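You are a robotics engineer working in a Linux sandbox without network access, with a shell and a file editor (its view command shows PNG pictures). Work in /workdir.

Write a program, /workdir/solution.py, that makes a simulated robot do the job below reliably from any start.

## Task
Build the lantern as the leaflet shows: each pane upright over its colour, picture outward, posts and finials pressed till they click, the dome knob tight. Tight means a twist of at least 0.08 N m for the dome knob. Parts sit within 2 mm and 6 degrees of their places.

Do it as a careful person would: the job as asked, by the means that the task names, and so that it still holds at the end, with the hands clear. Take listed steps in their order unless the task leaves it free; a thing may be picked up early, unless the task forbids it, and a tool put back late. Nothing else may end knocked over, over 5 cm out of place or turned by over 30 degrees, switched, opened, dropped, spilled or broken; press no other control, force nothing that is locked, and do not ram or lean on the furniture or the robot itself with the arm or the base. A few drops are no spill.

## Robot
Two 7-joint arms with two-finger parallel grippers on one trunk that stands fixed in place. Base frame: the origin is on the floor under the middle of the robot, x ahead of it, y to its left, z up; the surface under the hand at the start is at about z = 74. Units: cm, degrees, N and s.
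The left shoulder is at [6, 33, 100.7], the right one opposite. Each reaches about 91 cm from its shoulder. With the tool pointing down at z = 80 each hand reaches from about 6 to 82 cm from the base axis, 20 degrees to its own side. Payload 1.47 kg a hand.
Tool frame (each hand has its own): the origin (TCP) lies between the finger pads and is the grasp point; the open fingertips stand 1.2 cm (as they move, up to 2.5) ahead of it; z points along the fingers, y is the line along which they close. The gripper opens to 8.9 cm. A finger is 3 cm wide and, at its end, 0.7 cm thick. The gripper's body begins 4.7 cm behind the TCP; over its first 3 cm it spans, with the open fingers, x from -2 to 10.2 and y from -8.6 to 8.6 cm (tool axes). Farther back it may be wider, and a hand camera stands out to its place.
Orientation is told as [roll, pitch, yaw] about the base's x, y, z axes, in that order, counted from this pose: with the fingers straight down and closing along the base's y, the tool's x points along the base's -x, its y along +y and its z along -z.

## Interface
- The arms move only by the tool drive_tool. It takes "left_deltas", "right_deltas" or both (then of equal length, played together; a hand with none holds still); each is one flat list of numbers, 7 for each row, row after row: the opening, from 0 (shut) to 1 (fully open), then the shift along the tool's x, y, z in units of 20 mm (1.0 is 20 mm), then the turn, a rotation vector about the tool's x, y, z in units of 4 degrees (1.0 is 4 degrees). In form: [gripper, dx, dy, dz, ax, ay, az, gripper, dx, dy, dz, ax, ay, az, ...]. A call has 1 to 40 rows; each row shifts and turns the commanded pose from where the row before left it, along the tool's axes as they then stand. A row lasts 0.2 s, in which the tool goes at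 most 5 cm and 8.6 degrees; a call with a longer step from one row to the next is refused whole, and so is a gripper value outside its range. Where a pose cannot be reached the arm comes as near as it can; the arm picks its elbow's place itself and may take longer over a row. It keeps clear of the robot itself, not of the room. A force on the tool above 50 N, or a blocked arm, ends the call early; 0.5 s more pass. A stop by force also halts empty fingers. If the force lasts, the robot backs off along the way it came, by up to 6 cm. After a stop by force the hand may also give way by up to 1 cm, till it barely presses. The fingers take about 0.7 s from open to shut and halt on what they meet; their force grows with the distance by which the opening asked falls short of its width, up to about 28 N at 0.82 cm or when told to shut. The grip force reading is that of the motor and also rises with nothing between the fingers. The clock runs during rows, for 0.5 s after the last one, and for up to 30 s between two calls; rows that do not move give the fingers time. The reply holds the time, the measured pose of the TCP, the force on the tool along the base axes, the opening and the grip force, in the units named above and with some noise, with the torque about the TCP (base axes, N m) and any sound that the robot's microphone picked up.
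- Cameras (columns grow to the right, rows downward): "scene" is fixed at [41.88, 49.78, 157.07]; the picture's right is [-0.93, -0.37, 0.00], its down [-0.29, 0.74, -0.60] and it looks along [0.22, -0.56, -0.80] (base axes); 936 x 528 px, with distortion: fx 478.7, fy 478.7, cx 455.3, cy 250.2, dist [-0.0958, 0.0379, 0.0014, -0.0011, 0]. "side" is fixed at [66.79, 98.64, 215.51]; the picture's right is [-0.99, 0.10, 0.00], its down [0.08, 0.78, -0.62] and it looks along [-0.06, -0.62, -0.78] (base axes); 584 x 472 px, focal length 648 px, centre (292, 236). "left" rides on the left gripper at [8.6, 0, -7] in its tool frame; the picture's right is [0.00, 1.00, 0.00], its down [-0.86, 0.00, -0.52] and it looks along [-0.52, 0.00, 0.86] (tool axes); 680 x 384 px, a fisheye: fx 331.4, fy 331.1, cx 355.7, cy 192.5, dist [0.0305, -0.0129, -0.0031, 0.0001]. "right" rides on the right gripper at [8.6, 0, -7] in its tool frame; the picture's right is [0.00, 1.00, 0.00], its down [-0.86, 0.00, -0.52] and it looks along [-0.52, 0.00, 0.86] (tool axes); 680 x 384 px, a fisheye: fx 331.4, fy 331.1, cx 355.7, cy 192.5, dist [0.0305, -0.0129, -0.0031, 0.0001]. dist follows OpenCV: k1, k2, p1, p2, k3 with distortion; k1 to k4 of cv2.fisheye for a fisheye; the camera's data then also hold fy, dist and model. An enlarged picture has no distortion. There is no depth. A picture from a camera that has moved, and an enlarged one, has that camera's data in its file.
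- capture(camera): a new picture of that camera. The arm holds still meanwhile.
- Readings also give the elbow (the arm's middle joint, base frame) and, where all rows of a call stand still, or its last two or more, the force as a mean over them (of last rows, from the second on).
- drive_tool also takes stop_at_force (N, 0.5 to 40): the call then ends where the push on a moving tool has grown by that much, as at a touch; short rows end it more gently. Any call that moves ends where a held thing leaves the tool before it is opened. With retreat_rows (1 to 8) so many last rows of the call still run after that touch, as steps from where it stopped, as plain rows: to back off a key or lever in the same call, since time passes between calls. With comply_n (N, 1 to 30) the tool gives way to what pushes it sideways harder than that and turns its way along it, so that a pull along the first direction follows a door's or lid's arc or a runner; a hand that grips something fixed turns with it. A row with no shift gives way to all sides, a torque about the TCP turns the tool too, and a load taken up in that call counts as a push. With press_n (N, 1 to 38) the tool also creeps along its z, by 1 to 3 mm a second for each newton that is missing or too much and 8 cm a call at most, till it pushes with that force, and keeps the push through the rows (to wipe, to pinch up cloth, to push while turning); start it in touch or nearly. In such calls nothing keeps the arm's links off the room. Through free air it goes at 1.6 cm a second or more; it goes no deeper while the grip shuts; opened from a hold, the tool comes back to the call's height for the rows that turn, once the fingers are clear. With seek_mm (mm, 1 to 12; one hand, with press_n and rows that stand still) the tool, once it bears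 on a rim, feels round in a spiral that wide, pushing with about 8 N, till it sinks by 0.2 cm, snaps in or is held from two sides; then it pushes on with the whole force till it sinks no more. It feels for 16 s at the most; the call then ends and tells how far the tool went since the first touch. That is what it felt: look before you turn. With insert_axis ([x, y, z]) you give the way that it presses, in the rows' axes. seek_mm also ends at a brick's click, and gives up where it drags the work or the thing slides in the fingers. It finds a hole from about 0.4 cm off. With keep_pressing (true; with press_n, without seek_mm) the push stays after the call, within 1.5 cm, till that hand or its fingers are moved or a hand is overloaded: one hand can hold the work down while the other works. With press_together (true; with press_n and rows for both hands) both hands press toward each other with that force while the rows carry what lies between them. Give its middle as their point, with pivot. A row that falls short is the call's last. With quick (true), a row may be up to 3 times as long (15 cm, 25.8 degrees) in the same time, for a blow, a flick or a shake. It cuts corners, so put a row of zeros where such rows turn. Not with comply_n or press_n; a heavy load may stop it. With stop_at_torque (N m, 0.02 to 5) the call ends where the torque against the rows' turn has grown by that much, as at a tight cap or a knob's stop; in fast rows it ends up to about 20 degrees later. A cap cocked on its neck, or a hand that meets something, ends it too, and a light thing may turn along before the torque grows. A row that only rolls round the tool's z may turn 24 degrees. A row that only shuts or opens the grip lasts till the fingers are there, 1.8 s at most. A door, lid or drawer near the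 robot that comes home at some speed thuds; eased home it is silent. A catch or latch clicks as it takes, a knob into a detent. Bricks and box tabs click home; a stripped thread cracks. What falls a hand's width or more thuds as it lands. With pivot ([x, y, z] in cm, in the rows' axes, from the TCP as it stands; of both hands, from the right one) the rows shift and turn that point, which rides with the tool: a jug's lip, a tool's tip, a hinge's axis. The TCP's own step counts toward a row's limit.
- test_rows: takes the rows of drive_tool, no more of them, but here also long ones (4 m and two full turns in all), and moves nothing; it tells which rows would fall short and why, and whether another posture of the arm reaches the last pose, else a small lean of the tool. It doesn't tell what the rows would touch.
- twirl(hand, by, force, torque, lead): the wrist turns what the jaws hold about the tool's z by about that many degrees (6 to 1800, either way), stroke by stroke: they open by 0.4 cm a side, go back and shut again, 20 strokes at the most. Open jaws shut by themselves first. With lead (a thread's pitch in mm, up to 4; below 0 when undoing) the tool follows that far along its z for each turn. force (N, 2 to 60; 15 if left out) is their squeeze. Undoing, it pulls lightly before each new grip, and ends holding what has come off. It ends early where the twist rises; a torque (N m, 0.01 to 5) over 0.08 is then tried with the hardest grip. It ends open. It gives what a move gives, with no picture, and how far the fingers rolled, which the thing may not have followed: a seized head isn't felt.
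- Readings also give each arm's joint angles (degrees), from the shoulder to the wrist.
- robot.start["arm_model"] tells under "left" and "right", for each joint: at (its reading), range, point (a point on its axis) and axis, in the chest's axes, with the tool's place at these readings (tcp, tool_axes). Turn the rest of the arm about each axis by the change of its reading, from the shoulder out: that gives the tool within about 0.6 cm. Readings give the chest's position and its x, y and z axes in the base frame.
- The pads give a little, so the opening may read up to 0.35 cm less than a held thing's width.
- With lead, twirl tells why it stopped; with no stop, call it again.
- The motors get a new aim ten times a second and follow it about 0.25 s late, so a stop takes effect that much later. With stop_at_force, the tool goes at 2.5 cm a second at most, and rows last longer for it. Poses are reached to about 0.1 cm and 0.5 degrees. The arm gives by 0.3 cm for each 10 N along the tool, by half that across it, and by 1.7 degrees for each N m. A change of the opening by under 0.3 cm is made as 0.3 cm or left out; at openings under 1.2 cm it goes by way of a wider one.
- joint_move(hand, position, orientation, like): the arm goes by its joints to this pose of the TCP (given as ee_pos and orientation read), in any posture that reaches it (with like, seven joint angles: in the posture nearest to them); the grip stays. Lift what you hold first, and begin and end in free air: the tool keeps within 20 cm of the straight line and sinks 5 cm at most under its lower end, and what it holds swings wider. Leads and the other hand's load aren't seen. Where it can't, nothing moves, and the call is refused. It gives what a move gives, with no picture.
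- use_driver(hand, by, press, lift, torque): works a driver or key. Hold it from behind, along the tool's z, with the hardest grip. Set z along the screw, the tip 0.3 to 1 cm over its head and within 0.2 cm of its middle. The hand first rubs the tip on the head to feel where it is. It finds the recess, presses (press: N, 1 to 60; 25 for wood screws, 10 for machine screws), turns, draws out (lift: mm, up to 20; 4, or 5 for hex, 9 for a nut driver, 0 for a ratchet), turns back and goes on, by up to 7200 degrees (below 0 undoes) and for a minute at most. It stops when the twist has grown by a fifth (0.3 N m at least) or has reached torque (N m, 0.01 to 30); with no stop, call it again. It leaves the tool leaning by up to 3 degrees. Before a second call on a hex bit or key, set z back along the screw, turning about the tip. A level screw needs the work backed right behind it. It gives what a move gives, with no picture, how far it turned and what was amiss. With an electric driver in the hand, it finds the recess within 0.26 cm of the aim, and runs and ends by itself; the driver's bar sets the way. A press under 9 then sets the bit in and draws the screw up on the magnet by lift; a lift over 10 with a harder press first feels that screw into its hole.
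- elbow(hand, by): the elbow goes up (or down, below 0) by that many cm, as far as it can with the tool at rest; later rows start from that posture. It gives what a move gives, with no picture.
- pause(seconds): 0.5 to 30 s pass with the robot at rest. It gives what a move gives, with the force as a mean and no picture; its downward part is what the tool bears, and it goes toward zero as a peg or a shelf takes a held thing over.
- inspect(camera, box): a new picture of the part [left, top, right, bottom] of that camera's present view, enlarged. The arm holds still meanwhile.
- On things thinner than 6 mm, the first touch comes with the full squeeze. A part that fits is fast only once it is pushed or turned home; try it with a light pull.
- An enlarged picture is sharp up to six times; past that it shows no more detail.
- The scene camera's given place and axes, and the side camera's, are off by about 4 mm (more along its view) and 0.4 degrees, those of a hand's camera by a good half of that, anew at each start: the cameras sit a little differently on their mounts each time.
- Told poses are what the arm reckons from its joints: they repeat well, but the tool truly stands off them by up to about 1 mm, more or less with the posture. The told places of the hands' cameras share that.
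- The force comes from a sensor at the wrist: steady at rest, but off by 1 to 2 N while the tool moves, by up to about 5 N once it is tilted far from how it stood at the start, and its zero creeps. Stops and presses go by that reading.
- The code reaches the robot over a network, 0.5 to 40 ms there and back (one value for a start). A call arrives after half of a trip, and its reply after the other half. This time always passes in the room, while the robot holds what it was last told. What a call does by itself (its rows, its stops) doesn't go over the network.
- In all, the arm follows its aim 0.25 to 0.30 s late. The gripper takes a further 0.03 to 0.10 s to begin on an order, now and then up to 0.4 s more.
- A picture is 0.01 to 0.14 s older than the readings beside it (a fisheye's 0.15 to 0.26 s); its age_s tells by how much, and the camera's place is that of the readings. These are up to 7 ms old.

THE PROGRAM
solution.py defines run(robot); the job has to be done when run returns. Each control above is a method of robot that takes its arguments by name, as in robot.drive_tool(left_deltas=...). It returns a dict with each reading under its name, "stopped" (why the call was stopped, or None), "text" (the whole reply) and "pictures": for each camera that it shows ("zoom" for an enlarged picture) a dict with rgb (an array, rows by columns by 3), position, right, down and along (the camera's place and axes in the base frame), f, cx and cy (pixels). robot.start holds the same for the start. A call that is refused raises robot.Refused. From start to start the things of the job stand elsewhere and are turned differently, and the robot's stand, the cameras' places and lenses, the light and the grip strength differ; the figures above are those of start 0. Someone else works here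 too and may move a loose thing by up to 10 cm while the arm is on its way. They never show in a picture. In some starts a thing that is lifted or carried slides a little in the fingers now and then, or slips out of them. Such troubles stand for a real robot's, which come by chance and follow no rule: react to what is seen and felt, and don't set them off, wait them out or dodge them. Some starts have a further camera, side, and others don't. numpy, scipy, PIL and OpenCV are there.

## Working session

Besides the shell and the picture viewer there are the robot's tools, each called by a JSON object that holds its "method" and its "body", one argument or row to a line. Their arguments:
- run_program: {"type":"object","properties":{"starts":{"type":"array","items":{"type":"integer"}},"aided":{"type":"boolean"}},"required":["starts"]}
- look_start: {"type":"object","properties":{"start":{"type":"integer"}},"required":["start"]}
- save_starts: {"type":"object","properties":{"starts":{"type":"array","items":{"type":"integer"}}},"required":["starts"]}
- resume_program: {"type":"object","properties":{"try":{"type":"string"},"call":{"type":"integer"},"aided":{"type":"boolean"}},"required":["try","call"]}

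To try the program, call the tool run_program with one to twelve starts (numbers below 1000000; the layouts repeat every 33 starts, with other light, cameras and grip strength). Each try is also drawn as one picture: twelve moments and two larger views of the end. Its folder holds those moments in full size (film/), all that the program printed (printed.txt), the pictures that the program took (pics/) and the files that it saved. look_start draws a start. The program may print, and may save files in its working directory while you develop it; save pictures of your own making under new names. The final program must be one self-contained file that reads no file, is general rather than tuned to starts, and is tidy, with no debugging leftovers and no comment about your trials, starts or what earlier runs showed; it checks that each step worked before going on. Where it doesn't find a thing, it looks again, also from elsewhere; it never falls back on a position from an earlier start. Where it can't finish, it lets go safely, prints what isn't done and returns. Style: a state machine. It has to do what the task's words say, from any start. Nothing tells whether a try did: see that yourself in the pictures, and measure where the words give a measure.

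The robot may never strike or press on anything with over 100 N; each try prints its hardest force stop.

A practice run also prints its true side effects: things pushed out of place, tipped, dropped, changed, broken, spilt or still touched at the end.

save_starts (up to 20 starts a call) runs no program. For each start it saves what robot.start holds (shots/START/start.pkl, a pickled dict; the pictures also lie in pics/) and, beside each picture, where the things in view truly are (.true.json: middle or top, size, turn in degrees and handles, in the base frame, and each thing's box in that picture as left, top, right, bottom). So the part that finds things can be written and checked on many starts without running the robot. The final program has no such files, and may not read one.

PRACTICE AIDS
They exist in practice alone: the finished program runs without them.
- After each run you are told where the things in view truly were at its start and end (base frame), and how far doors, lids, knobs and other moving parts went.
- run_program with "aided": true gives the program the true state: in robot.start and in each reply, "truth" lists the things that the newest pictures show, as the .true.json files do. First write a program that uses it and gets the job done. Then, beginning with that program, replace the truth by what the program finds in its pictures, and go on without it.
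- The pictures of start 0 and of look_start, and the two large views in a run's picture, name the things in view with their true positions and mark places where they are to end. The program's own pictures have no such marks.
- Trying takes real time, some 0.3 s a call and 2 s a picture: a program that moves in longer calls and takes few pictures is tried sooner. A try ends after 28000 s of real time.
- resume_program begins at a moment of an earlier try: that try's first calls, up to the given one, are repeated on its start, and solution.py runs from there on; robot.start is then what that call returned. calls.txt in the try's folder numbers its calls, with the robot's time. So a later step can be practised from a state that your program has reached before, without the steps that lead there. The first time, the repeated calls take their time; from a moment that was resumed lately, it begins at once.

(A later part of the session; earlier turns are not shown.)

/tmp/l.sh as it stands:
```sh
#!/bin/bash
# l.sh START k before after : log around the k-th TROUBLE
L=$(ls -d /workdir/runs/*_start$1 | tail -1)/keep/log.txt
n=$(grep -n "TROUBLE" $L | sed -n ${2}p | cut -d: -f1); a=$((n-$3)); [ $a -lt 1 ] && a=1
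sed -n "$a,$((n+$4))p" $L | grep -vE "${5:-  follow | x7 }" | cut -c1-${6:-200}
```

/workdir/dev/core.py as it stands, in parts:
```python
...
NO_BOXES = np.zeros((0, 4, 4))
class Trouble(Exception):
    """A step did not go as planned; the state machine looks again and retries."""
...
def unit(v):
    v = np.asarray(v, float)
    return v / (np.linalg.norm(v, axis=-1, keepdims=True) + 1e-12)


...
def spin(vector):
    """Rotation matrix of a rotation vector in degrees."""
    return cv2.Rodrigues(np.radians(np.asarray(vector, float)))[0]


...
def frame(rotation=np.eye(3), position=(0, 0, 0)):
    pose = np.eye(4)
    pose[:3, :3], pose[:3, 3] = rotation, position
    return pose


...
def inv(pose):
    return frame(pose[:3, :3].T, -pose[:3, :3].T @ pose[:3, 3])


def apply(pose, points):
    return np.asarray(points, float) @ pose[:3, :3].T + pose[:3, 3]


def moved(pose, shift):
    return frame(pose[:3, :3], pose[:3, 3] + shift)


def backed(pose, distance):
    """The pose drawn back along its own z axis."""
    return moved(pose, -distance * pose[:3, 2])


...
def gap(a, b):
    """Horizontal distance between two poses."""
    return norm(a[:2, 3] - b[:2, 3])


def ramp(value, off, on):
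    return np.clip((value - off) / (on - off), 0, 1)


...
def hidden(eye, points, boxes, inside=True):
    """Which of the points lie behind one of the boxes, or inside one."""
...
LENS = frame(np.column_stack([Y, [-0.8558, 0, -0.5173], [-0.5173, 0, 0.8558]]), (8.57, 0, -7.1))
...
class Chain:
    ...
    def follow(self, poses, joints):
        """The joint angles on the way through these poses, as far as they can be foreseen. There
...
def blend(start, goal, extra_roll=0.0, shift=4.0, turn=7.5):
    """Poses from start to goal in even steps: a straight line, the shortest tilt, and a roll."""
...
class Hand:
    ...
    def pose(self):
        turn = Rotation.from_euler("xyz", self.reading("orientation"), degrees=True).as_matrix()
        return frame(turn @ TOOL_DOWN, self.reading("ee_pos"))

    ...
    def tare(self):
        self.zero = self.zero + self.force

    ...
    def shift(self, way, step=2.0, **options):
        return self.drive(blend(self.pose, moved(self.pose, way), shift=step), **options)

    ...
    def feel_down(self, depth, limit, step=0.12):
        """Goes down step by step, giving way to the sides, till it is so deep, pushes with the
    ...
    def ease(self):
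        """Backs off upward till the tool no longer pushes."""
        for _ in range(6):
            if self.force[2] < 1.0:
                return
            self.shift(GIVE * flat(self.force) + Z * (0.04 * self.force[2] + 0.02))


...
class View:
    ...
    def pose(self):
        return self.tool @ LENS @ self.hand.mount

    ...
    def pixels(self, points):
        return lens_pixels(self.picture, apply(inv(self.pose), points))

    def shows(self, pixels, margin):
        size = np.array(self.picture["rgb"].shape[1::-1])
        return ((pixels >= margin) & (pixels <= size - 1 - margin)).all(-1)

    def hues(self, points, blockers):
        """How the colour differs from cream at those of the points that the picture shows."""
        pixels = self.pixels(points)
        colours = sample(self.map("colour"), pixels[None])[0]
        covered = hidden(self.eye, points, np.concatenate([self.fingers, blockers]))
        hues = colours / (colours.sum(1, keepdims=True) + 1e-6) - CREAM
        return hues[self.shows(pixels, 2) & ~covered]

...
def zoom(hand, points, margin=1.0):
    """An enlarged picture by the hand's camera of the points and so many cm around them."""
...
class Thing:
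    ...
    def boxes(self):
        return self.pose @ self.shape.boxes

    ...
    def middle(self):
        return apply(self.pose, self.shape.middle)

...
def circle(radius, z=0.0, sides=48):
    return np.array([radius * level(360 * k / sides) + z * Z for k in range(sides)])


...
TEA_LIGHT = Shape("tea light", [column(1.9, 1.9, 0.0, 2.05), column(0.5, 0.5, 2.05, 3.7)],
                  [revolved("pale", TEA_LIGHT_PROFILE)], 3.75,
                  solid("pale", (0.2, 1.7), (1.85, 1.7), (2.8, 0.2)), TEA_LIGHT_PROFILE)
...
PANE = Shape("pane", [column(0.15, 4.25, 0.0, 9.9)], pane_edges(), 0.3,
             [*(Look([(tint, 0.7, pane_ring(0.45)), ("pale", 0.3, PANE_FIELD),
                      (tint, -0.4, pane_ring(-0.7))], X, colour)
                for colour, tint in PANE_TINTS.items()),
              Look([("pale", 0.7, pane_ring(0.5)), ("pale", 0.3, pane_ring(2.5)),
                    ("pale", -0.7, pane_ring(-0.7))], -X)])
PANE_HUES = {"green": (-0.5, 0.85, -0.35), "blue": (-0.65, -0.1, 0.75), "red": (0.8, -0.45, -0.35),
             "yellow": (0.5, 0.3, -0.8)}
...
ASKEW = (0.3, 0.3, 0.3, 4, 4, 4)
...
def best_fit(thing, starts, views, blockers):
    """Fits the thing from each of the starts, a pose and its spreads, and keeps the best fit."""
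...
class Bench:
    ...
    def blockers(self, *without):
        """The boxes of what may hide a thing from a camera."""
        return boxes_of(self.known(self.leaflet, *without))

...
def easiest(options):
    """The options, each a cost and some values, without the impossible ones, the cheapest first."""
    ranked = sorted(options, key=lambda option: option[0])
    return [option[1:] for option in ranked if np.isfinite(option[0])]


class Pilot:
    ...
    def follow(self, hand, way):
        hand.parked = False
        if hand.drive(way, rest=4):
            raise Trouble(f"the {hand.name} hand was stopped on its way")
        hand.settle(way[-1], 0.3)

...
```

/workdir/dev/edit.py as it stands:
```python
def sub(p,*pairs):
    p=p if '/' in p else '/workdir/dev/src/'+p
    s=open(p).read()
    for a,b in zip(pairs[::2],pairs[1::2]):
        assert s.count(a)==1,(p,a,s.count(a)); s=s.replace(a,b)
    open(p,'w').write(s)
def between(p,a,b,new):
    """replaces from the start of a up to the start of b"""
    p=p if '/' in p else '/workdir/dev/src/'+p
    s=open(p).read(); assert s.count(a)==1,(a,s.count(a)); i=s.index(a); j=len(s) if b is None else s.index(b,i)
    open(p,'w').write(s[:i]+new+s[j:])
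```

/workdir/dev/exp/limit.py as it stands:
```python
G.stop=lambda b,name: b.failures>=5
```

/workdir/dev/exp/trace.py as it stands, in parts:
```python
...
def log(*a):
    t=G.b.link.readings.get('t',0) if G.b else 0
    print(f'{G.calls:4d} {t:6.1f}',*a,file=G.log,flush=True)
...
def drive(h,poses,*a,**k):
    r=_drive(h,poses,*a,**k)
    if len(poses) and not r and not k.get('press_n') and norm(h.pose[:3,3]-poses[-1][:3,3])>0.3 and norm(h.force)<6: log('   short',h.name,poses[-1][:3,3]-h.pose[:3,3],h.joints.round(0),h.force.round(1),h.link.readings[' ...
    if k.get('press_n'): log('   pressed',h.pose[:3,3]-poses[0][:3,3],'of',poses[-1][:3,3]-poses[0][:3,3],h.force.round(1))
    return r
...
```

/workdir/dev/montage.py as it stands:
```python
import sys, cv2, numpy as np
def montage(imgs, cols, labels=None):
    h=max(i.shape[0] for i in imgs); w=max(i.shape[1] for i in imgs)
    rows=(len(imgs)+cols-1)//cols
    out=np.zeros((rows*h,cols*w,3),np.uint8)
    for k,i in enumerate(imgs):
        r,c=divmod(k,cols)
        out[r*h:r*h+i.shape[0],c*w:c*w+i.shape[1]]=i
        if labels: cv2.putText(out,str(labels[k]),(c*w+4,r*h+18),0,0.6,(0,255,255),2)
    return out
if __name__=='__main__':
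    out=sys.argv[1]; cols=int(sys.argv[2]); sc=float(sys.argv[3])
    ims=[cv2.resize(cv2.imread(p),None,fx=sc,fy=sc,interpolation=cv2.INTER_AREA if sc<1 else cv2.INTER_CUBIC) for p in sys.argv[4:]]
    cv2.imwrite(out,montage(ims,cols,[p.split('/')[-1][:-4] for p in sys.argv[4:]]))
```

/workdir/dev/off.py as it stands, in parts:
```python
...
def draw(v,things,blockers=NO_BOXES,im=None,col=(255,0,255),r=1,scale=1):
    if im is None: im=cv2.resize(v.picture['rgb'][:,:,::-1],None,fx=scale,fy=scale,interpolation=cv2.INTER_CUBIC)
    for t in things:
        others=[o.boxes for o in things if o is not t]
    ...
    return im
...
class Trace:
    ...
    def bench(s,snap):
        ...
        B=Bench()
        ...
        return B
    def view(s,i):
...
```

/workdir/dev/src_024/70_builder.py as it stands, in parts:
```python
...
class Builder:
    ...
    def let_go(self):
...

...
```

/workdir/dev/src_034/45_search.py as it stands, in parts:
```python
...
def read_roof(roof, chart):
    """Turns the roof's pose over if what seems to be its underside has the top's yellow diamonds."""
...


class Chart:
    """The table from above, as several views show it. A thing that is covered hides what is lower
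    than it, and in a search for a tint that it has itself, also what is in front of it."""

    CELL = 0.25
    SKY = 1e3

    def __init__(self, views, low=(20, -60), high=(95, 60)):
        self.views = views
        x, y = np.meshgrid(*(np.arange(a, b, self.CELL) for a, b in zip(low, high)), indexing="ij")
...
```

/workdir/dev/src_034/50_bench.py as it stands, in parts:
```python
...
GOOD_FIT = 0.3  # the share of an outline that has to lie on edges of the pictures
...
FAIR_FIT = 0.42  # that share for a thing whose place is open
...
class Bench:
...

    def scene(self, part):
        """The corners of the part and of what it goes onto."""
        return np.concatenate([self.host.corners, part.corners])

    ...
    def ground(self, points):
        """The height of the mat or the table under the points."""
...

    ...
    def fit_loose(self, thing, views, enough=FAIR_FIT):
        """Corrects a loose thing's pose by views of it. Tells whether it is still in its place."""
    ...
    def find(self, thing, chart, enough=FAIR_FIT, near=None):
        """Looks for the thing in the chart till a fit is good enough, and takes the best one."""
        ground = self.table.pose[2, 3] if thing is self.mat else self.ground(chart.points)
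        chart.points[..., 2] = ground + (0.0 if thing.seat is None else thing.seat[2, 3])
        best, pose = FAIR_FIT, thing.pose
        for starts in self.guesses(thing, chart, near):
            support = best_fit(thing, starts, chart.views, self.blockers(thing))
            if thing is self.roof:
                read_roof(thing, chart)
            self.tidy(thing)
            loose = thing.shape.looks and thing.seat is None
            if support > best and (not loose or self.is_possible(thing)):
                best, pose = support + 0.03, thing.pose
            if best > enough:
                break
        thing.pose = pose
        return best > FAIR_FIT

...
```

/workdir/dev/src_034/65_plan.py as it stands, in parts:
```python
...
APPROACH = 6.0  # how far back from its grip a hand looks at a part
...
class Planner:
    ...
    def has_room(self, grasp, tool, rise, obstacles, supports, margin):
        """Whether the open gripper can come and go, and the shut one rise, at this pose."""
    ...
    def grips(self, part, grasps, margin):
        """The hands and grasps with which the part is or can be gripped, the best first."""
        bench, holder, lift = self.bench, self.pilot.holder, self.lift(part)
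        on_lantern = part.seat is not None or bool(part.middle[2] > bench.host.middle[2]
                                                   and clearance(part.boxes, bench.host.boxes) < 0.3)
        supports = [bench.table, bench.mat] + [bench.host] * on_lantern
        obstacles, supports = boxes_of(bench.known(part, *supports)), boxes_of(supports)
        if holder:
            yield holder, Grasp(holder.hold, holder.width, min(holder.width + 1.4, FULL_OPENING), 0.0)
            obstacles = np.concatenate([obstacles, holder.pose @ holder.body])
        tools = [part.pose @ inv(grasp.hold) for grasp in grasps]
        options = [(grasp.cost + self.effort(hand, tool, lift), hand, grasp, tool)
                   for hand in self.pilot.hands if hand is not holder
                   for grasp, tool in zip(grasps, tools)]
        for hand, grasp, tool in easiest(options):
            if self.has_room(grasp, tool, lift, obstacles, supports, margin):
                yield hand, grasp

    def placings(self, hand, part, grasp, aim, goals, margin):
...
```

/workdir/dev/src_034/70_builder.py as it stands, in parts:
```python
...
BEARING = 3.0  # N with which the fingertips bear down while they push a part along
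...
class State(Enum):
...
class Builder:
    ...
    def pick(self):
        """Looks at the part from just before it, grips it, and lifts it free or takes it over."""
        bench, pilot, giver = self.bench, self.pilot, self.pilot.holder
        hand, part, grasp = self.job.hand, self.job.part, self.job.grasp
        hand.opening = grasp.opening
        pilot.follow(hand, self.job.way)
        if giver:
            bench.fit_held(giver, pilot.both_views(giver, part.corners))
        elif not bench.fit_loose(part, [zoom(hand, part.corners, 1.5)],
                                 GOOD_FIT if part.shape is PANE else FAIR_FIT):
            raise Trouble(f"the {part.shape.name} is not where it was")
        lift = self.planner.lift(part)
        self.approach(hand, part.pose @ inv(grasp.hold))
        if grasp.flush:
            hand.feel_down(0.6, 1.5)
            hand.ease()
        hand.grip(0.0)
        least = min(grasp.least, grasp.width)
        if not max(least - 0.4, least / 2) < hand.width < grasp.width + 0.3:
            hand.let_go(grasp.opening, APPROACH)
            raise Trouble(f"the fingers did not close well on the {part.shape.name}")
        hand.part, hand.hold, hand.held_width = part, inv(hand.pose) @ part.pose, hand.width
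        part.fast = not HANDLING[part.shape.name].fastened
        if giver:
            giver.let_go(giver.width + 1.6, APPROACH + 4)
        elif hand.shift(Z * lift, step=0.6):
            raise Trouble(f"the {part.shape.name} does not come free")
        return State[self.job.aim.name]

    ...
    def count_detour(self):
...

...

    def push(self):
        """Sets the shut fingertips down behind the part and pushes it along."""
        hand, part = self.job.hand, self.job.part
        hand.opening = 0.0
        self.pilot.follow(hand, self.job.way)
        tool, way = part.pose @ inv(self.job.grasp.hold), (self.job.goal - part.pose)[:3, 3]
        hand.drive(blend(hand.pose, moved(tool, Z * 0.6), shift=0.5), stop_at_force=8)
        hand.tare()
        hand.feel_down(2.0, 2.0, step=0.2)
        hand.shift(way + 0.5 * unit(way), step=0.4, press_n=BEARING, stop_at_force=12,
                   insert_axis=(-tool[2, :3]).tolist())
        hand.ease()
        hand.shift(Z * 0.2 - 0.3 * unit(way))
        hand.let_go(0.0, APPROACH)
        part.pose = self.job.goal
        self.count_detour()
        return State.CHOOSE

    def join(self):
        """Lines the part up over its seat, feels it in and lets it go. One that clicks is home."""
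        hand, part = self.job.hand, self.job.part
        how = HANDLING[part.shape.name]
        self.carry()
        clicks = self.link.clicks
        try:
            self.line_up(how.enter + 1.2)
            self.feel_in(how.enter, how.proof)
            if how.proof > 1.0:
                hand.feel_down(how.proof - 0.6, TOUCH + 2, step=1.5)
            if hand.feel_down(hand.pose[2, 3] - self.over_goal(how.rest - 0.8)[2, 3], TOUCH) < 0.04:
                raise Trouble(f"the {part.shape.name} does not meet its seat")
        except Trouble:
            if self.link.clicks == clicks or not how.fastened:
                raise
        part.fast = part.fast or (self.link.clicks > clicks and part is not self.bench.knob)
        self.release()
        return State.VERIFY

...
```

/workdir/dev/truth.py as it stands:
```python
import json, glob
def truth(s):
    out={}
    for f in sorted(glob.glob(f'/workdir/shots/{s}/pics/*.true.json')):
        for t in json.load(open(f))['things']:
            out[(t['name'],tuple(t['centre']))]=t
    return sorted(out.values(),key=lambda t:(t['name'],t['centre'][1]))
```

```bash
cd /workdir; /tmp/l.sh 616 1 90 60 " x7 |guess|fit |view|feel|test:|short" 170 | head -60; echo;  sed -n '306,470p' runs/034_start618/keep/log.txt | grep -vE "  follow | x7 |fly|  view|fit |guess" | sed -E 's/mat \[.*roof[^|]*\|//' | cut -c1-200 | head -24
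```

```text
 162  303.8    fly left True 6s [ 34.7 -20.6  81.8] lean 69 cam -45 [  42.   30.   26.  127. -151.   50.  155.] slack 27.0
 175  320.6    grip 3.20 -> 3.26 [-0.1  0.1  0.1]
 176  323.0 CHOOSE [435s]
 178  331.0    follow left 33 rows top 113 [ 33.   31.5 113.1] [  38.  -25.  -37.  109. -173.  -78.  -62.]
 178  331.0    fly left True 6s [ 33.   31.5 113.1] lean 24 cam 118 [  38.  -25.  -37.  109. -173.  -78.  -62.] slack 27.7
 182  338.0    SWING left [-15. -48.   0. 133.  24.  87. 107.] [ 33.6  30.2 113.6]
 184  340.4    follow left 5 rows top 114 [ 33.   31.5 113.1] [-14. -47.  -3. 132.  22.  89. 102.]
 184  340.4    fly left True 2s [ 33.   31.5 113.1] lean 24 cam 118 [-14. -47.  -3. 132.  22.  89. 102.] slack 27.7
 186  344.2    follow right 12 rows top 113 [ 41.4 -14.3  89.8] [-10. -10.  38. 138.   8.  51. 112.]
 186  344.2    fly right True 3s [ 41.4 -14.3  89.8] lean 0 cam -90 [-10. -10.  38. 138.   8.  51. 112.] slack 29.7
 190  354.4    follow right 41 rows top 90 [ 37.5 -10.5  89.8] [  22.  -11.   13.  140.    3.   50. -147.]
 190  354.4    fly right True 7s [ 37.5 -10.5  89.8] lean 0 cam 180 [  22.  -11.   13.  140.    3.   50. -147.] slack 30.9
 191  354.4    found dome knob [ 41.32 -10.45  76.08] tilt 89 heading 10 5.3s
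 192  354.4    plan standing_up dome knob True 3s
 192  354.4 PICK [468s] dome knob right SET_DOWN [35.2  5.7 75.1] cost 0.3 lean 90 w 2.8
 193  367.1    follow right 28 rows top 90 [ 41.5 -10.4  83.3] [  9.   3.  24. 139.  -3.  37.  25.]
 200  377.9    grip 0.00 -> 2.74 [-0.7  0.3  2.4]
 201  379.4 SET_DOWN [487s]
 204  392.9    follow right 56 rows top 82 [34.7  5.4 81.7] [ 125.   26.  -56.  147. -138.   41. -175.]
 204  392.9    fly right True 21s [34.7  5.4 81.7] lean 69 cam 30 [ 125.   26.  -56.  147. -138.   41. -175.] slack 39.0
 218  410.9    grip 4.20 -> 4.14 [-0.  -0.1  0.2]
 219  413.3 CHOOSE [532s]
 270  413.3    fly right False 1s [ 33.  -29.5 113.1] lean 24 cam -118 [ 146.   40.  -64.  152. -130.   35. -162.] slack 28.2
 279  425.7    fly right False 1s [ 33.  -29.5 113.1] lean 24 cam -118 [ 175.   54. -107.  143. -176.   -4. -128.] slack 28.2
 279  425.7 !! TROUBLE the right hand finds no way aside
 279  425.7 RECOVER [592s]
 290  434.8    fly right False 1s [ 32.6 -33.2 113.4] lean 26 cam -115 [ 175.   54. -107.  143. -176.   -4. -128.] slack 27.2
 299  447.6    follow right 28 rows top 113 [ 32.6 -33.2 113.4] [ 129.   18. -161.  111. -148.  -89.  -99.]
 299  447.6    fly right True 5s [ 32.6 -33.2 113.4] lean 26 cam -115 [ 129.   18. -161.  111. -148.  -89.  -99.] slack 27.2
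 301  450.0    follow left 5 rows top 114 [ 32.6  35.2 113.4] [-14. -44.  -9. 130.  20.  91.  96.]
 301  450.0    fly left True 2s [ 32.6  35.2 113.4] lean 26 cam 115 [-14. -44.  -9. 130.  20.  91.  96.] slack 26.6
 301  450.0 SURVEY [611s]
 303  454.8    follow right 14 rows top 113 [ 32.5 -25.9 110. ] [ 110.   39. -133.  113. -149.  -88.  -27.]
 303  454.8    fly right True 4s [ 32.5 -25.9 110. ] lean 8 cam 180 [ 110.   39. -133.  113. -149.  -88.  -27.] slack 28.2
 306  462.0    follow right 29 rows top 110 [ 48.2 -25.9 107.1] [  84.   60. -126.  120. -107.  -78.  129.]
 306  462.0    fly right True 6s [ 48.2 -25.9 107.1] lean 36 cam -0 [  84.   60. -126.  120. -107.  -78.  129.] slack 33.5
 309  465.5    follow right 10 rows top 107 [ 48.2  -3.9 107.1] [  91.   71. -120.   92. -106.  -82.  169.]
 309  465.5    fly right True 3s [ 48.2  -3.9 107.1] lean 36 cam -0 [  91.   71. -120.   92. -106.  -82.  169.] slack 24.4
 312  474.7    follow right 36 rows top 113 [ 32.6 -33.2 113.4] [ 127.   17. -160.  111. -148.  -89. -100.]
 312  474.7    fly right True 7s [ 32.6 -33.2 113.4] lean 26 cam -115 [ 127.   17. -160.  111. -148.  -89. -100.] slack 27.2
 316  481.8    SWING right [-15. -48.   0. 133.  24.  87. 107.] [ 33.6 -30.1 113.6]
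 318  484.2    follow right 5 rows top 114 [ 32.6 -33.2 113.4] [-14. -45.  -6. 131.  22.  91.  98.]
 318  484.2    fly right True 2s [ 32.6 -33.2 113.4] lean 26 cam -115 [-14. -45.  -6. 131.  22.  91.  98.] slack 27.2
 321  495.6    follow left 44 rows top 113 [ 32.5  -1.9 110. ] [  67.  -12.   -9.  108.   -9.   79. -121.]
 321  495.6    fly left True 10s [ 32.5  -1.9 110. ] lean 8 cam 180 [  67.  -12.   -9.  108.   -9.   79. -121.] slack 17.2
 324  498.8    follow left 9 rows top 110 [ 28.5  14.1 102. ] [  62.  -44.  -14.  145.  -16.   74. -124.]
 324  498.8    fly left True 3s [ 28.5  14.1 102. ] lean 8 cam 180 [  62.  -44.  -14.  145.  -16.   74. -124.] slack 33.3
 327  502.0    follow left 9 rows top 110 [ 32.5  28.1 110. ] [  56.  -55.  -24.  134.  -24.   92. -141.]
 327  502.0    fly left True 5s [ 32.5  28.1 110. ] lean 8 cam 180 [  56.  -55.  -24.  134.  -24.   92. -141.] slack 28.4
 330  509.3    follow left 29 rows top 110 [ 48.2  20.1 107.1] [  6. -32.  13. 143.  -8.  35.  25.]
 330  509.3    fly left True 7s [ 48.2  20.1 107.1] lean 36 cam -0 [  6. -32.  13. 143.  -8.  35.  25.] slack 32.0

 263  471.9 !! TROUBLE the post is not to be seen
 263  471.9 RECOVER [665s]
 270  513.8 SURVEY [695s]
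 294  560.9    survey missing [] 20s
 294  560.9       post [69.0, -33.3, 81.2] t0 h3 | post [68.9, -26.0, 80.9] t33 h-145 | post [69.7, -30.2, 81.1] t14 h-125 | leafle [90.8, -2.7, 87.7] t0 h14 | post r [69.3, -25.6, 75.5] t0 h-180 | pa
 294  560.9 CHOOSE [760s]
 303  601.5    found post [ 68.92 -26.03  80.84] tilt 35 heading -90 5.5s
 304  601.5    plan joining post True 4s
 304  601.5 PICK [801s] post right JOIN [63.7 -8.7 76.8] cost 3.4 lean 50 w 1.6
 312  622.6    grip 0.00 -> 1.60 [-0.1 -0.   0.3]
 313  624.6 JOIN [817s]
 331  647.1    feel 0.75 left -0.14 z 86.15 force [-0.  -0.2  0.4] aside [-0.02 -0.05] calls 7
 336  653.0    feel 1.06 left 0.79 z 85.88 force [-1.2 -0.9  5.6] aside [0.02 0.03] calls 5
 339  657.0    grip 3.20 -> 3.23 [ 0.2  0.  -0. ]
 340  659.4 VERIFY [875s]
 341  659.4 CHOOSE [876s]
 341  659.4 FASTEN [876s]
 357  682.1    HEARD snap
 357  682.1    feel 2.00 left 1.39 z 89.18 force [-2.  -2.8 15.9] aside [ 0.17 -0.03] calls 11
 359  684.4    short right [ 0.05 -0.02  0.34] [ -7.  41.  43.  82. -29.  68. -81.] [0.4 0.  2.9] t: 684.4 left_ee_pos: [38.17, 34.4, 113.95] left_orientation: [0.0, -29.2, -61.6] left_force: [-0.1, -
 362  688.4 CHOOSE [911s]
 368  698.7    found post [ 68.95 -29.42  81.35] tilt 14 heading -91 1.4s
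 369  698.7    plan joining post True 1s
 369  698.7 PICK [923s] post right JOIN [54.2  0.8 76.8] cost 3.4 lean 50 w 1.6
```

```bash
cd /workdir; cat dev/off.py | head -60; grep -h "found tea" runs/03[0-4]_*/keep/log.txt | grep -v "tilt [0-9] " | cut -c1-120 | head -30; grep -n "found tea" runs/034_start6*/keep/log.txt | cut -c1-120 | head -30
```

```text
"""offline helpers"""
import sys,pickle,json,glob,time; sys.path.insert(0,'/workdir/dev')
from core import *
from montage import montage
np.set_printoptions(precision=3,suppress=True,linewidth=200)
class FH:
    def __init__(s,name,pose,mount=None,opening=8.9): s.name=name; s.side=1 if name=='left' else -1; s.pose=pose; s.mount=np.eye(4) if mount is None else mount; s.width=opening; s.gain=np.ones(3); s.part=None
def loadkeep(path):
    d=pickle.load(open(path,'rb')); hands={}; out=[]
    for v in d['views']:
        if v['hand']:
            h=hands.setdefault(v['hand'],FH(v['hand'],v['tool'],v['mount'])); h.pose=v['tool']; h.width=v.get('opening') or 0.0
            if v.get('gain') is not None: h.gain=v['gain']
            w=View(v['data'],h); w.tag=v.get('tag'); w.rgb=v['data']['rgb']; w.width=h.width; out.append(w)
    d['hands']=hands
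    return out,d
def draw(v,things,blockers=NO_BOXES,im=None,col=(255,0,255),r=1,scale=1):
    if im is None: im=cv2.resize(v.picture['rgb'][:,:,::-1],None,fx=scale,fy=scale,interpolation=cv2.INTER_CUBIC)
    for t in things:
        others=[o.boxes for o in things if o is not t]
        for tint,pts,n,px in outline(t,v,np.concatenate([blockers,*others])):
            for u in (v.pixels(pts)+.5)*scale-.5: cv2.circle(im,(int(round(u[0]*16)),int(round(u[1]*16))),int(16*r),col,-1,cv2.LINE_AA,4)
    return im
def delta(a,b):
    e=inv(a)@b; return np.r_[e[:3,3],spin_of(e[:3,:3])]
def orth(v,O,e1,e2,a,b,ppc,grid=0.5):
    A=np.arange(a[0],a[1],1/ppc)+0.5/ppc; B=np.arange(b[0],b[1],1/ppc)+0.5/ppc
    G=np.asarray(O,float)+A[None,:,None]*e1+B[:,None,None]*e2
    px=v.pixels(G); im=sample(v.picture['rgb'],px)[:,:,::-1].copy(); im[~v.shows(px,0)]=0
    for g in np.arange(np.ceil(a[0]/grid)*grid,a[1],grid): im[::3,min(im.shape[1]-1,int((g-a[0])*ppc))]=(255,255,0) if abs(g)>1e-6 else (255,0,255)
    for g in np.arange(np.ceil(b[0]/grid)*grid,b[1],grid): im[min(im.shape[0]-1,int((g-b[0])*ppc)),::3]=(255,255,0) if abs(g)>1e-6 else (255,0,255)
    return im
class Trace:
    def __init__(s,folder):
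        s.folder=folder; d=pickle.load(open(f'{folder}/keep/trace.pkl','rb')); s.views=d['views']; s.last=d['last']; s.index={}
        for f in sorted(glob.glob(f'{folder}/pics/*.json')):
            if f.endswith('.true.json'): continue
            j=json.load(open(f)); s.index.setdefault(s.key(j),[]).append(f[:-5]+'.png')
        s.hands={n:FH(n,np.eye(4)) for n in('left','right')}
    def key(s,j): return (j['f'],j['cx'],j['cy'],j.get('age_s'),*np.round(j['position'],2))
    def bench(s,snap):
        if isinstance(snap,int): snap=s.views[snap]['snap']
        B=Bench()
        for t,(p,seat) in zip((B.table,B.mat,*B.things),snap['things']): t.pose,t.seat=None if p is None else rigid(p),seat
        for n,h in snap['hands'].items():
            H=s.hands[n]; H.pose,H.width,H.mount,H.gain,H.hold=h['pose'],h['width'],h['mount'],h['gain'],h['hold']; H.part=None if h['part'] is None else B.things[h['part']]
        j=snap['job']; B.part=j and B.things[j['part']]; B.job=j
        return B
    def view(s,i):
        v=s.views[i]; h=v['snap']['hands'][v['hand']]; H=s.hands[v['hand']]; keep=H.pose,H.width,H.part
        H.pose,H.width=h['pose'],h['width']; H.part=None if h['part'] is None else Thing(Bench().things[h['part']].shape,h['pose']@h['hold'])
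        pic={**v['data'],'rgb':cv2.imread(s.index[s.key(v['data'])][0])[:,:,::-1].copy()}
        if 'model' not in pic:
            j=v['snap']['job']; focal=v.get('focal') or FINEST*norm(apply(h['pose'],LENS[:3,3])-apply(v['snap']['things'][2+j['part']][0],(0,0,1))) if j else 1e9
            pic=reduced(pic,focal)
        w=View(pic,H); H.pose,H.width,H.part=keep
        return w

def spy(out):
    """records the supports of refine calls"""
  71  148.8    found tea light [ 29.01 -23.86  75.54] tilt 20 heading -179 10.1s
  64  142.8    found tea light [73.13 -6.14 75.48] tilt 178 heading -145 5.9s
 102  242.6    found tea light [72.89 -6.15 75.79] tilt 178 heading 135 5.7s
 133  304.2    found tea light [45.78 -4.   75.79] tilt 180 heading 151 0.2s
  65  150.2    found tea light [75.92 -0.68 75.86] tilt 179 heading 137 5.1s
 102  226.6    found tea light [ 56.55 -13.91  75.78] tilt 179 heading 88 0.2s
 145  313.0    found tea light [ 56.53 -13.91  75.77] tilt 180 heading -38 0.2s
 181  379.1    found tea light [ 56.54 -13.93  75.78] tilt 179 heading 98 0.2s
 239  501.8    found tea light [ 56.51 -13.92  75.84] tilt 180 heading 26 0.2s
runs/034_start612/keep/log.txt:68:  71  148.8    found tea light [ 29.01 -23.86  75.54] tilt 20 heading -179 10.1s
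runs/034_start613/keep/log.txt:67:  65  141.3    found tea light [62.29 17.68 75.67] tilt 0 heading -126 0.2s
runs/034_start613/keep/log.txt:152: 105  226.4    found tea light [62.28 17.7  75.67] tilt 0 heading 56 0.2s
runs/034_start613/keep/log.txt:240: 151  316.6    found tea light [62.3  17.7  75.67] tilt 0 heading 30 0.2s
runs/034_start613/keep/log.txt:325: 189  385.8    found tea light [62.32 17.74 75.67] tilt 0 heading 68 0.2s
runs/034_start613/keep/log.txt:413: 234  469.3    found tea light [62.27 17.73 75.67] tilt 0 heading 67 0.2s
runs/034_start614/keep/log.txt:65:  64  142.4    found tea light [37.53  1.79 75.89] tilt 0 heading -24 1.4s
runs/034_start615/keep/log.txt:65:  64  144.2    found tea light [47.6  -4.07 75.71] tilt 0 heading -160 0.1s
runs/034_start616/keep/log.txt:68:  72  153.5    found tea light [61.49  3.11 75.69] tilt 0 heading 176 10.8s
runs/034_start617/keep/log.txt:65:  64  143.4    found tea light [ 53.1  -13.88  75.76] tilt 0 heading -104 0.9s
runs/034_start618/keep/log.txt:65:  63  142.2    found tea light [ 40.37 -12.21  75.79] tilt 0 heading -43 7.3s
runs/034_start619/keep/log.txt:65:  64  142.8    found tea light [73.13 -6.14 75.48] tilt 178 heading -145 5.9s
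runs/034_start619/keep/log.txt:159: 102  242.6    found tea light [72.89 -6.15 75.79] tilt 178 heading 135 5.7s
runs/034_start619/keep/log.txt:182: 133  304.2    found tea light [45.78 -4.   75.79] tilt 180 heading 151 0.2s
runs/034_start619/keep/log.txt:271: 174  397.2    found tea light [45.79 -3.98 75.57] tilt 0 heading 83 0.1s
runs/034_start620/keep/log.txt:65:  65  150.2    found tea light [75.92 -0.68 75.86] tilt 179 heading 137 5.1s
runs/034_start620/keep/log.txt:91: 102  226.6    found tea light [ 56.55 -13.91  75.78] tilt 179 heading 88 0.2s
runs/034_start620/keep/log.txt:123: 145  313.0    found tea light [ 56.53 -13.91  75.77] tilt 180 heading -38 0.2s
runs/034_start620/keep/log.txt:153: 181  379.1    found tea light [ 56.54 -13.93  75.78] tilt 179 heading 98 0.2s
runs/034_start620/keep/log.txt:250: 239  501.8    found tea light [ 56.51 -13.92  75.84] tilt 180 heading 26 0.2s
runs/034_start620/keep/log.txt:336: 285  598.8    found tea light [ 56.54 -13.92  75.86] tilt 0 heading -75 0.2s
runs/034_start621/keep/log.txt:65:  63  135.7    found tea light [ 34.89 -30.69  75.75] tilt 0 heading 93 0.3s
runs/034_start622/keep/log.txt:65:  64  142.4    found tea light [ 45.79 -11.86  75.84] tilt 0 heading -75 0.3s
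runs/034_start623/keep/log.txt:65:  64  143.6    found tea light [45.32 -7.12 75.75] tilt 0 heading -46 6.6s
```

```bash
cd /workdir; cat > /tmp/tl.py <<'E'
import sys,re; sys.path.insert(0,'/workdir/dev')
from off import *
ims=[]
for s in (612,616,618,620):
    f=f'runs/034_start{s}'; T=Trace(f); L=open(f+'/keep/log.txt').read().split('\n')
    k=next(i for i,l in enumerate(L) if 'found tea' in l)
    idx=[int(re.search(r'view (\d+)',l).group(1)) for l in L[:k] if ' view ' in l][-2:]
    B=T.bench(idx[-1]); vs=[T.view(i) for i in idx]; t=B.tea_light; p0=t.pose
    sup=best_fit(t,[(p0,ASKEW)],vs,B.blockers(t)); print(s,sup,t.middle,t.tilt,p0[:3,3])
    for v in vs:
        im=draw(v,[t],B.blockers(t),scale=1.5); c=(v.pixels(t.middle[None])[0]*1.5).astype(int)
        im=cv2.copyMakeBorder(im,170,170,170,170,0)[c[1]:c[1]+340,c[0]:c[0]+340]; ims.append(im)
        print('  flame',v.hues(apply(t.pose,circle(.15,2.7,4)),NO_BOXES).mean(0),'top',v.hues(apply(t.pose,circle(1.3,2.05,8)),NO_BOXES).mean(0))
cv2.imwrite('view/a.png',np.vstack([np.hstack(ims[:4]),np.hstack(ims[4:])]))
E
python3 /tmp/tl.py; grep -A12 -i "tea" shots/0/pics/000_scene.true.json | head -40
```

```text
612 0.4673661729596925 [ 29.015 -23.853  75.543] 19.991757696137675 [ 29.396 -23.845  74.551]
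  flame [ 0.014  0.024 -0.039] top [-0.014 -0.004  0.018]
  flame [ 0.044  0.014 -0.058] top [-0.012 -0.003  0.014]
616 0.6614670601656144 [61.494  3.11  75.703] 1.240671292718359 [61.782  3.119 74.874]
  flame [ 0.045  0.014 -0.058] top [-0.016 -0.003  0.019]
  flame [ 0.045  0.017 -0.062] top [-0.001 -0.002  0.002]
618 0.626288225057186 [ 40.371 -12.211  75.787] 3.885923563475088 [ 40.154 -12.163  74.988]
  flame [ 0.053  0.014 -0.066] top [-0.02  -0.006  0.025]
  flame [ 0.032  0.017 -0.049] top [-0.019 -0.004  0.024]
620 0.6232114064281947 [75.92  -0.661 75.868] 2.1525246524886783 [75.956 -0.636 74.834]
  flame [ 0.043  0.013 -0.055] top [-0.001 -0.002  0.003]
  flame [ 0.044  0.011 -0.056] top [-0.003 -0.002  0.004]
{"time_s": 0.0, "things": [{"name": "battery tea light", "centre": [70.2, 2.1, 76.6], "size": [3.8, 3.8, 3.7], "yaw": 146.0, "tilt": 0, "foot_top_z": [74.8, 78.5], "box": [402, 266, 422, 286]}, {"name": "blue pane", "centre": [63.8, 17.3, 80.3], "size": [8.5, 0.3, 9.9], "yaw": -90.0, "tilt": 2, "foot_top_z": [75.4, 85.3], "box": [394, 305, 418, 368]}, {"name": "green pane", "centre": [47.8, 17.3, 80.3], "size": [8.5, 0.3, 9.9], "yaw": -90.0, "tilt": 2, "foot_top_z": [75.4, 85.3], "box": [482, 336, 505, 402]}, {"name": "yellow pane", "centre": [63.8, 27.7, 80.3], "size": [8.5, 0.3, 9.9], "yaw": -90.0, "tilt": 2, "foot_top_z": [75.4, 85.3], "box": [364, 357, 394, 424]}, {"name": "red pane", "centre": [47.8, 27.7, 80.3], "size": [8.5, 0.3, 9.9], "yaw": -90.0, "tilt": 2, "foot_top_z": [75.4, 85.3], "box": [460, 393, 483, 460]}, {"name": "lantern roof", "centre": [55.6, -25.9, 77.6], "size": [12.4, 12.4, 5.6], "yaw": -99.0, "tilt": 0, "foot_top_z": [74.8, 80.4], "box": [484, 175, 556, 230]}, {"name": "grooved post", "centre": [69.0, -12.7, 80.8], "size": [1.6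, 1.6, 10.9], "yaw": -90.0, "tilt": 0, "foot_top_z": [75.4, 86.3], "box": [439, 189, 450, 228]}, {"name": "grooved post", "centre": [69.0, -17.9, 80.8], "size": [1.6, 1.6, 10.9], "yaw": -90.0, "tilt": 0, "foot_top_z": [75.4, 86.3], "box": [449, 173, 459, 211]}, {"name": "grooved post", "centre": [69.0, -23.1, 80.8], "size": [1.6, 1.6, 10.9], "yaw": -90.0, "tilt": 0, "foot_top_z": [75.4, 86.3], "box": [458, 157, 467, 196]}, {"name": "grooved post", "centre": [69.0, -28.3, 80.8], "size": [1.6, 1.6, 10.9], "yaw": -90.0, "tilt": 0, "foot_top_z": [75.4, 86.3], "box": [466, 143, 476, 181]}, {"name": "corner finial", "centre": [41.5, -28.9, 75.7], "size": [1.8, 1.8, 2.8], "yaw": -20.0, "tilt": 90, "foot_top_z": [74.6, 76.8]}, {"name": "corner finial", "centre": [44.3, 0.5, 75.7], "size": [1.8, 1.8, 2.8], "yaw": -69.0, "tilt": 90, "foot_top_z": [74.6, 76.8], "box": [529, 306, 543, 315]}, {"name": "corner finial", "centre": [44.6, -15.6, 75.7], "size": [1.8, 1.8, 2.8], "yaw": -38.0, "tilt": 90, "foot_top_z": [74.6, 76.8], "box": [548, 246, 561, 256]}, {"name": "corner finial", "centre": [49.6, -7.0, 75.7], "size": [1.8, 1.8, 2.8], "yaw": 98.0, "tilt": 90, "foot_top_z": [74.6, 76.8], "box": [514, 267, 528, 277]}, {"name": "dome knob", "centre": [49.8, -13.2, 76.2], "size": [2.8, 2.8, 3.8], "yaw": -72.0, "tilt": 90, "foot_top_z": [74.4, 77.9], "box": [519, 242, 538, 256]}, {"name": "post rack", "centre": [69.0, -20.5, 75.5], "size": [20.8, 4.8, 1.5], "yaw": -90.0, "tilt": 0, "foot_top_z": [74.8, 76.3], "box": [430, 172, 483, 240]}]}
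```

View /workdir/view/a.png

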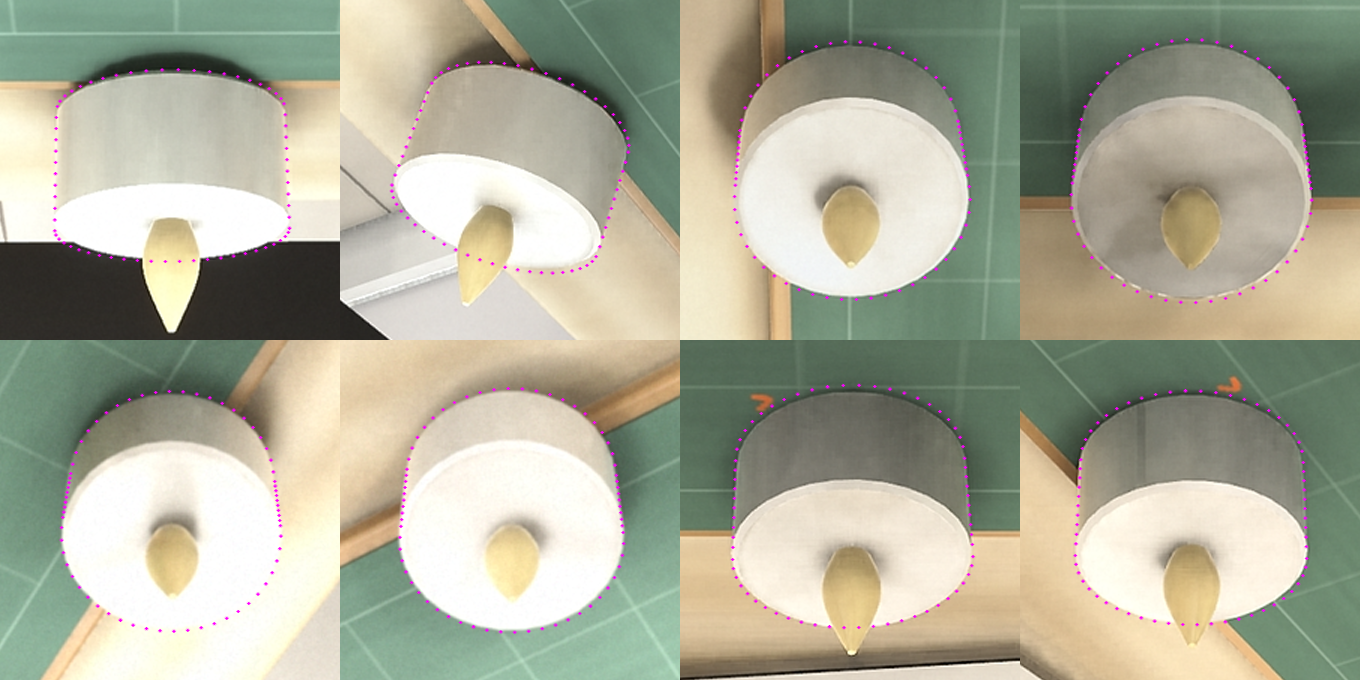

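```bash
cd /workdir/dev; cat edit.py; cat > /tmp/e.py <<'E'
import sys; sys.path.insert(0,'/workdir/dev')
from edit import *
sub('45_search.py','''class Chart:
''','''def read_flame(tea_light, views):
    """Turns the tea light's pose the way round that its flame shows. In doubt, the flame is up."""
    def clearness(pose):
        flame, body = apply(pose, circle(0.15, 2.7, 4)), pose @ TEA_LIGHT.boxes[:1]
        hues = np.concatenate([view.hues(flame, body) for view in views])
        yellowness = ramp(hues @ PANE_HUES["yellow"], 0.02, 0.05) - 0.5
        return yellowness.sum() / (len(hues) + 1) + 0.15 * pose[2, 2]

    upended = tea_light.pose @ frame(spin(X * 180), 2 * TEA_LIGHT.middle)
    tea_light.pose = max(tea_light.pose, upended, key=clearness)


class Chart:
''')
sub('50_bench.py','''                read_roof(thing, chart)
''','''                read_roof(thing, chart)
            elif thing is self.tea_light:
                read_flame(thing, chart.views)
''','''    def scene(self, part):
''','''    def is_hidden(self, part, tool):
        """Whether other things hide the part from the camera of a tool at this pose."""
        eye, points = apply(tool, LENS[:3, 3]), (part.corners + part.middle) / 2
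        return hidden(eye, points, self.blockers(part)).mean() > 0.8

    def scene(self, part):
''')
sub('65_plan.py','''        for hand, grasp, tool in easiest(options):
            if self.has_room(grasp, tool, lift, obstacles, supports, margin):
                yield hand, grasp
''','''        blind = []
        for hand, grasp, tool in easiest(options):
            if self.has_room(grasp, tool, lift, obstacles, supports, margin):
                if grasp.opening and bench.is_hidden(part, backed(tool, APPROACH)):
                    blind.append((hand, grasp))
                else:
                    yield hand, grasp
        yield from blind
''')
sub('70_builder.py','''        elif not bench.fit_loose(part, [zoom(hand, part.corners, 1.5)],
                                 GOOD_FIT if part.shape is PANE else FAIR_FIT):
            raise Trouble(f"the {part.shape.name} is not where it was")
''','''        elif not bench.is_hidden(part, hand.pose):
            enough = GOOD_FIT if part.shape is PANE else FAIR_FIT
            if not bench.fit_loose(part, [zoom(hand, part.corners, 1.5)], enough):
                raise Trouble(f"the {part.shape.name} is not where it was")
''')
between('70_builder.py','    def push(self):','    def join(self):','''    def push(self):
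        """Sets the shut fingertips down behind the part and pushes it along. For a pane they have
        to stay on the ground."""
        hand, part = self.job.hand, self.job.part
        hand.opening = 0.0
        self.pilot.follow(hand, self.job.way)
        tool, way = part.pose @ inv(self.job.grasp.hold), (self.job.goal - part.pose)[:3, 3]
        hand.drive(blend(hand.pose, moved(tool, Z * 0.6), shift=0.5), stop_at_force=8)
        hand.tare()
        hand.feel_down(2.0, 2.0, step=0.2)
        start, bearing = hand.pose, {"press_n": BEARING, "insert_axis": (-tool[2, :3]).tolist()}
        if part.shape is not PANE:
            hand.ease()
            hand.shift(Z * 0.2)
            bearing = {}
        hand.shift(way + 0.5 * unit(way), step=0.4, stop_at_force=12, **bearing)
        part.pose = moved(part.pose, unit(way) * max(0.0, gap(start, hand.pose) - 0.5))
        hand.ease()
        hand.shift(Z * 0.2 - 0.3 * unit(way))
        hand.let_go(0.0, APPROACH)
        self.count_detour()
        return State.CHOOSE

''')
E
python3 /tmp/e.py && python3 build.py dev/exp/trace.py dev/exp/limit.py; grep -n "def push" -A28 src/70_builder.py | tail -8; cd ..; cat > /tmp/tl2.py <<'E'
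import sys,re; sys.path.insert(0,'/workdir/dev')
from off import *
for s in range(612,624):
    f=f'runs/034_start{s}'; T=Trace(f); L=open(f+'/keep/log.txt').read().split('\n')
    k=next(i for i,l in enumerate(L) if 'found tea' in l)
    allv=[int(re.search(r'view (\d+)',l).group(1)) for l in L[:k] if ' view ' in l]
    B=T.bench(allv[-1]); t=B.tea_light; p0=t.pose; out=[]
    for idx in (allv[-2:],allv[:7]):
        vs=[T.view(i) for i in idx]
        for p in (p0,p0@frame(spin(X*180),Z*2.05)):
            t.pose=p; read_flame(t,vs); out.append(round(t.tilt))
    print(s,out)
E
python3 /tmp/tl2.py
```

```text
def sub(p,*pairs):
    p=p if '/' in p else '/workdir/dev/src/'+p
    s=open(p).read()
    for a,b in zip(pairs[::2],pairs[1::2]):
        assert s.count(a)==1,(p,a,s.count(a)); s=s.replace(a,b)
    open(p,'w').write(s)
def between(p,a,b,new):
    """replaces from the start of a up to the start of b"""
    p=p if '/' in p else '/workdir/dev/src/'+p
    s=open(p).read(); assert s.count(a)==1,(a,s.count(a)); i=s.index(a); j=len(s) if b is None else s.index(b,i)
    open(p,'w').write(s[:i]+new+s[j:])
259-        return State.CHOOSE
260-
261-    def join(self):
262-        """Lines the part up over its seat, feels it in and lets it go. One that clicks is home."""
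263-        hand, part = self.job.hand, self.job.part
264-        how = HANDLING[part.shape.name]
265-        self.carry()
266-        clicks = self.link.clicks
612 [12, 12, 12, 12]
613 [0, 0, 0, 0]
614 [0, 0, 0, 0]
615 [0, 0, 0, 0]
616 [10, 10, 10, 10]
617 [0, 0, 0, 0]
618 [10, 10, 10, 10]
619 [0, 0, 0, 0]
620 [0, 0, 0, 0]
621 [0, 0, 0, 0]
622 [0, 0, 0, 0]
623 [0, 0, 0, 0]Traceback (most recent call last):
  File "/workdir/dev/build.py", line 6, in <module>
    text+='\n\n'+open(extra).read()
                 ~~~~^^^^^^^
FileNotFoundError: [Errno 2] No such file or directory: 'dev/exp/trace.py'
```

```bash
cd /workdir; python3 dev/build.py dev/exp/trace.py dev/exp/limit.py; cat dev/build.py; (timeout 500 python3 dev/plantest.py 19 0 4 | tail -3 | cut -c1-600) & (timeout 500 python3 dev/plantest.py 13 8 21 | tail -3 | cut -c1-600); wait
```

```text
"""python3 dev/build.py [experiment.py]: joins dev/src/*.py (and an experiment) into solution.py"""
import glob, sys
text=''.join(open(f).read() for f in sorted(glob.glob('/workdir/dev/src/*.py')))
open('/workdir/dev/core.py','w').write(text)
for extra in sys.argv[1:]:
    text+='\n\n'+open(extra).read()
open('/workdir/solution.py','w').write(text.rstrip()+'\n')
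compile(text,'solution.py','exec')
19 [64.  1.] 10s tests 59 swings 4 carries 20 h 9.7 J:tea :L[20°/-30>20°/-30 c3.6] [-9 -2]>sul[-12 -15] || J:post:R[20°/-90>20°/180 c2.4] press10 J:post:R[10°/-90>10°/180 c1.2] press10 J:pane:L[20°/90>20°/-90 c2.9] J:pane:L[10°/90>10°/180 c1.2] J:roof:R[10°/150>10°/-120 c1.2] J:fini:R[20°/-120>20°/-150 c2.4] press10 J:fini:R[10°/150>10°/180 c1.2] press10 J:dome:R[10°/150>10°/180 c1.2]
0 [59.  1.] 8s tests 48 swings 12 carries 20 h 10.0 J:tea :L[10°/180>10°/180 c1.2] [-15  -1]>sul[-16 -10] [-9 -8]>sul[-14  -5] || J:post:R[10°/-90>10°/180 c1.2]
4 [54. -4.] 11s tests 51 swings 12 carries 20 h 11.4 [-21 -11]>mvl[-3 16] || J:fini:R[20°/-60>20°/180 c2.4] S:fini:R[10°/-147>69°/75 c3.1]
13 [64. -4.] 14s tests 54 swings 8 carries 22 h 10.3 [-10   3]>sur[-14   0] [-14 -35]>mvr[-13  -4] || J:post:R[10°/-90>10°/180 c1.2] press10 S:pane:L[0°/90>0°/-90 c0.0] J:pane:R[20°/-90>20°/-90 c2.4] J:pane:L[20°/90>20°/180 c2.4] J:fini:R[10°/150>10°/180 c1.2] press10 press10 J:fini:R[10°/120>10°/180 c1.2]
8 [49. -4.] 40s tests 366 swings 4 carries 22 h 10.5 J:tea :L[10°/-120>10°/-30 c1.2] [-17  -2]>sul[-16 -22] [-21 -18]NONE23s [  4 -12]>mvr[-14   1] [-21 -18]>mvl[-1 14] || J:roof:R[10°/-12>10°/180 c1.2] S:fini:L[10°/-65>69°/-90 c3.1] J:fini:L[10°/60>10°/-30 c1.2] S:dome:R[10°/-23>69°/90 c1.1]4s
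21 [59. -9.] 10s tests 48 swings 4 carries 21 h 10.7 [-21   4]>mvr[-10 -15] [ -3 -15]>sur[-16 -23] [  1 -15]>sur[-16 -30] || J:pane:R[10°/-90>10°/90 c1.2] J:pane:L[20°/90>20°/180 c2.4] S:fini:R[0°/-88>69°/75 c1.4] J:fini:R[10°/30>10°/30 c1.2] J:dome:R[10°/-30>10°/-180 c1.2]
```

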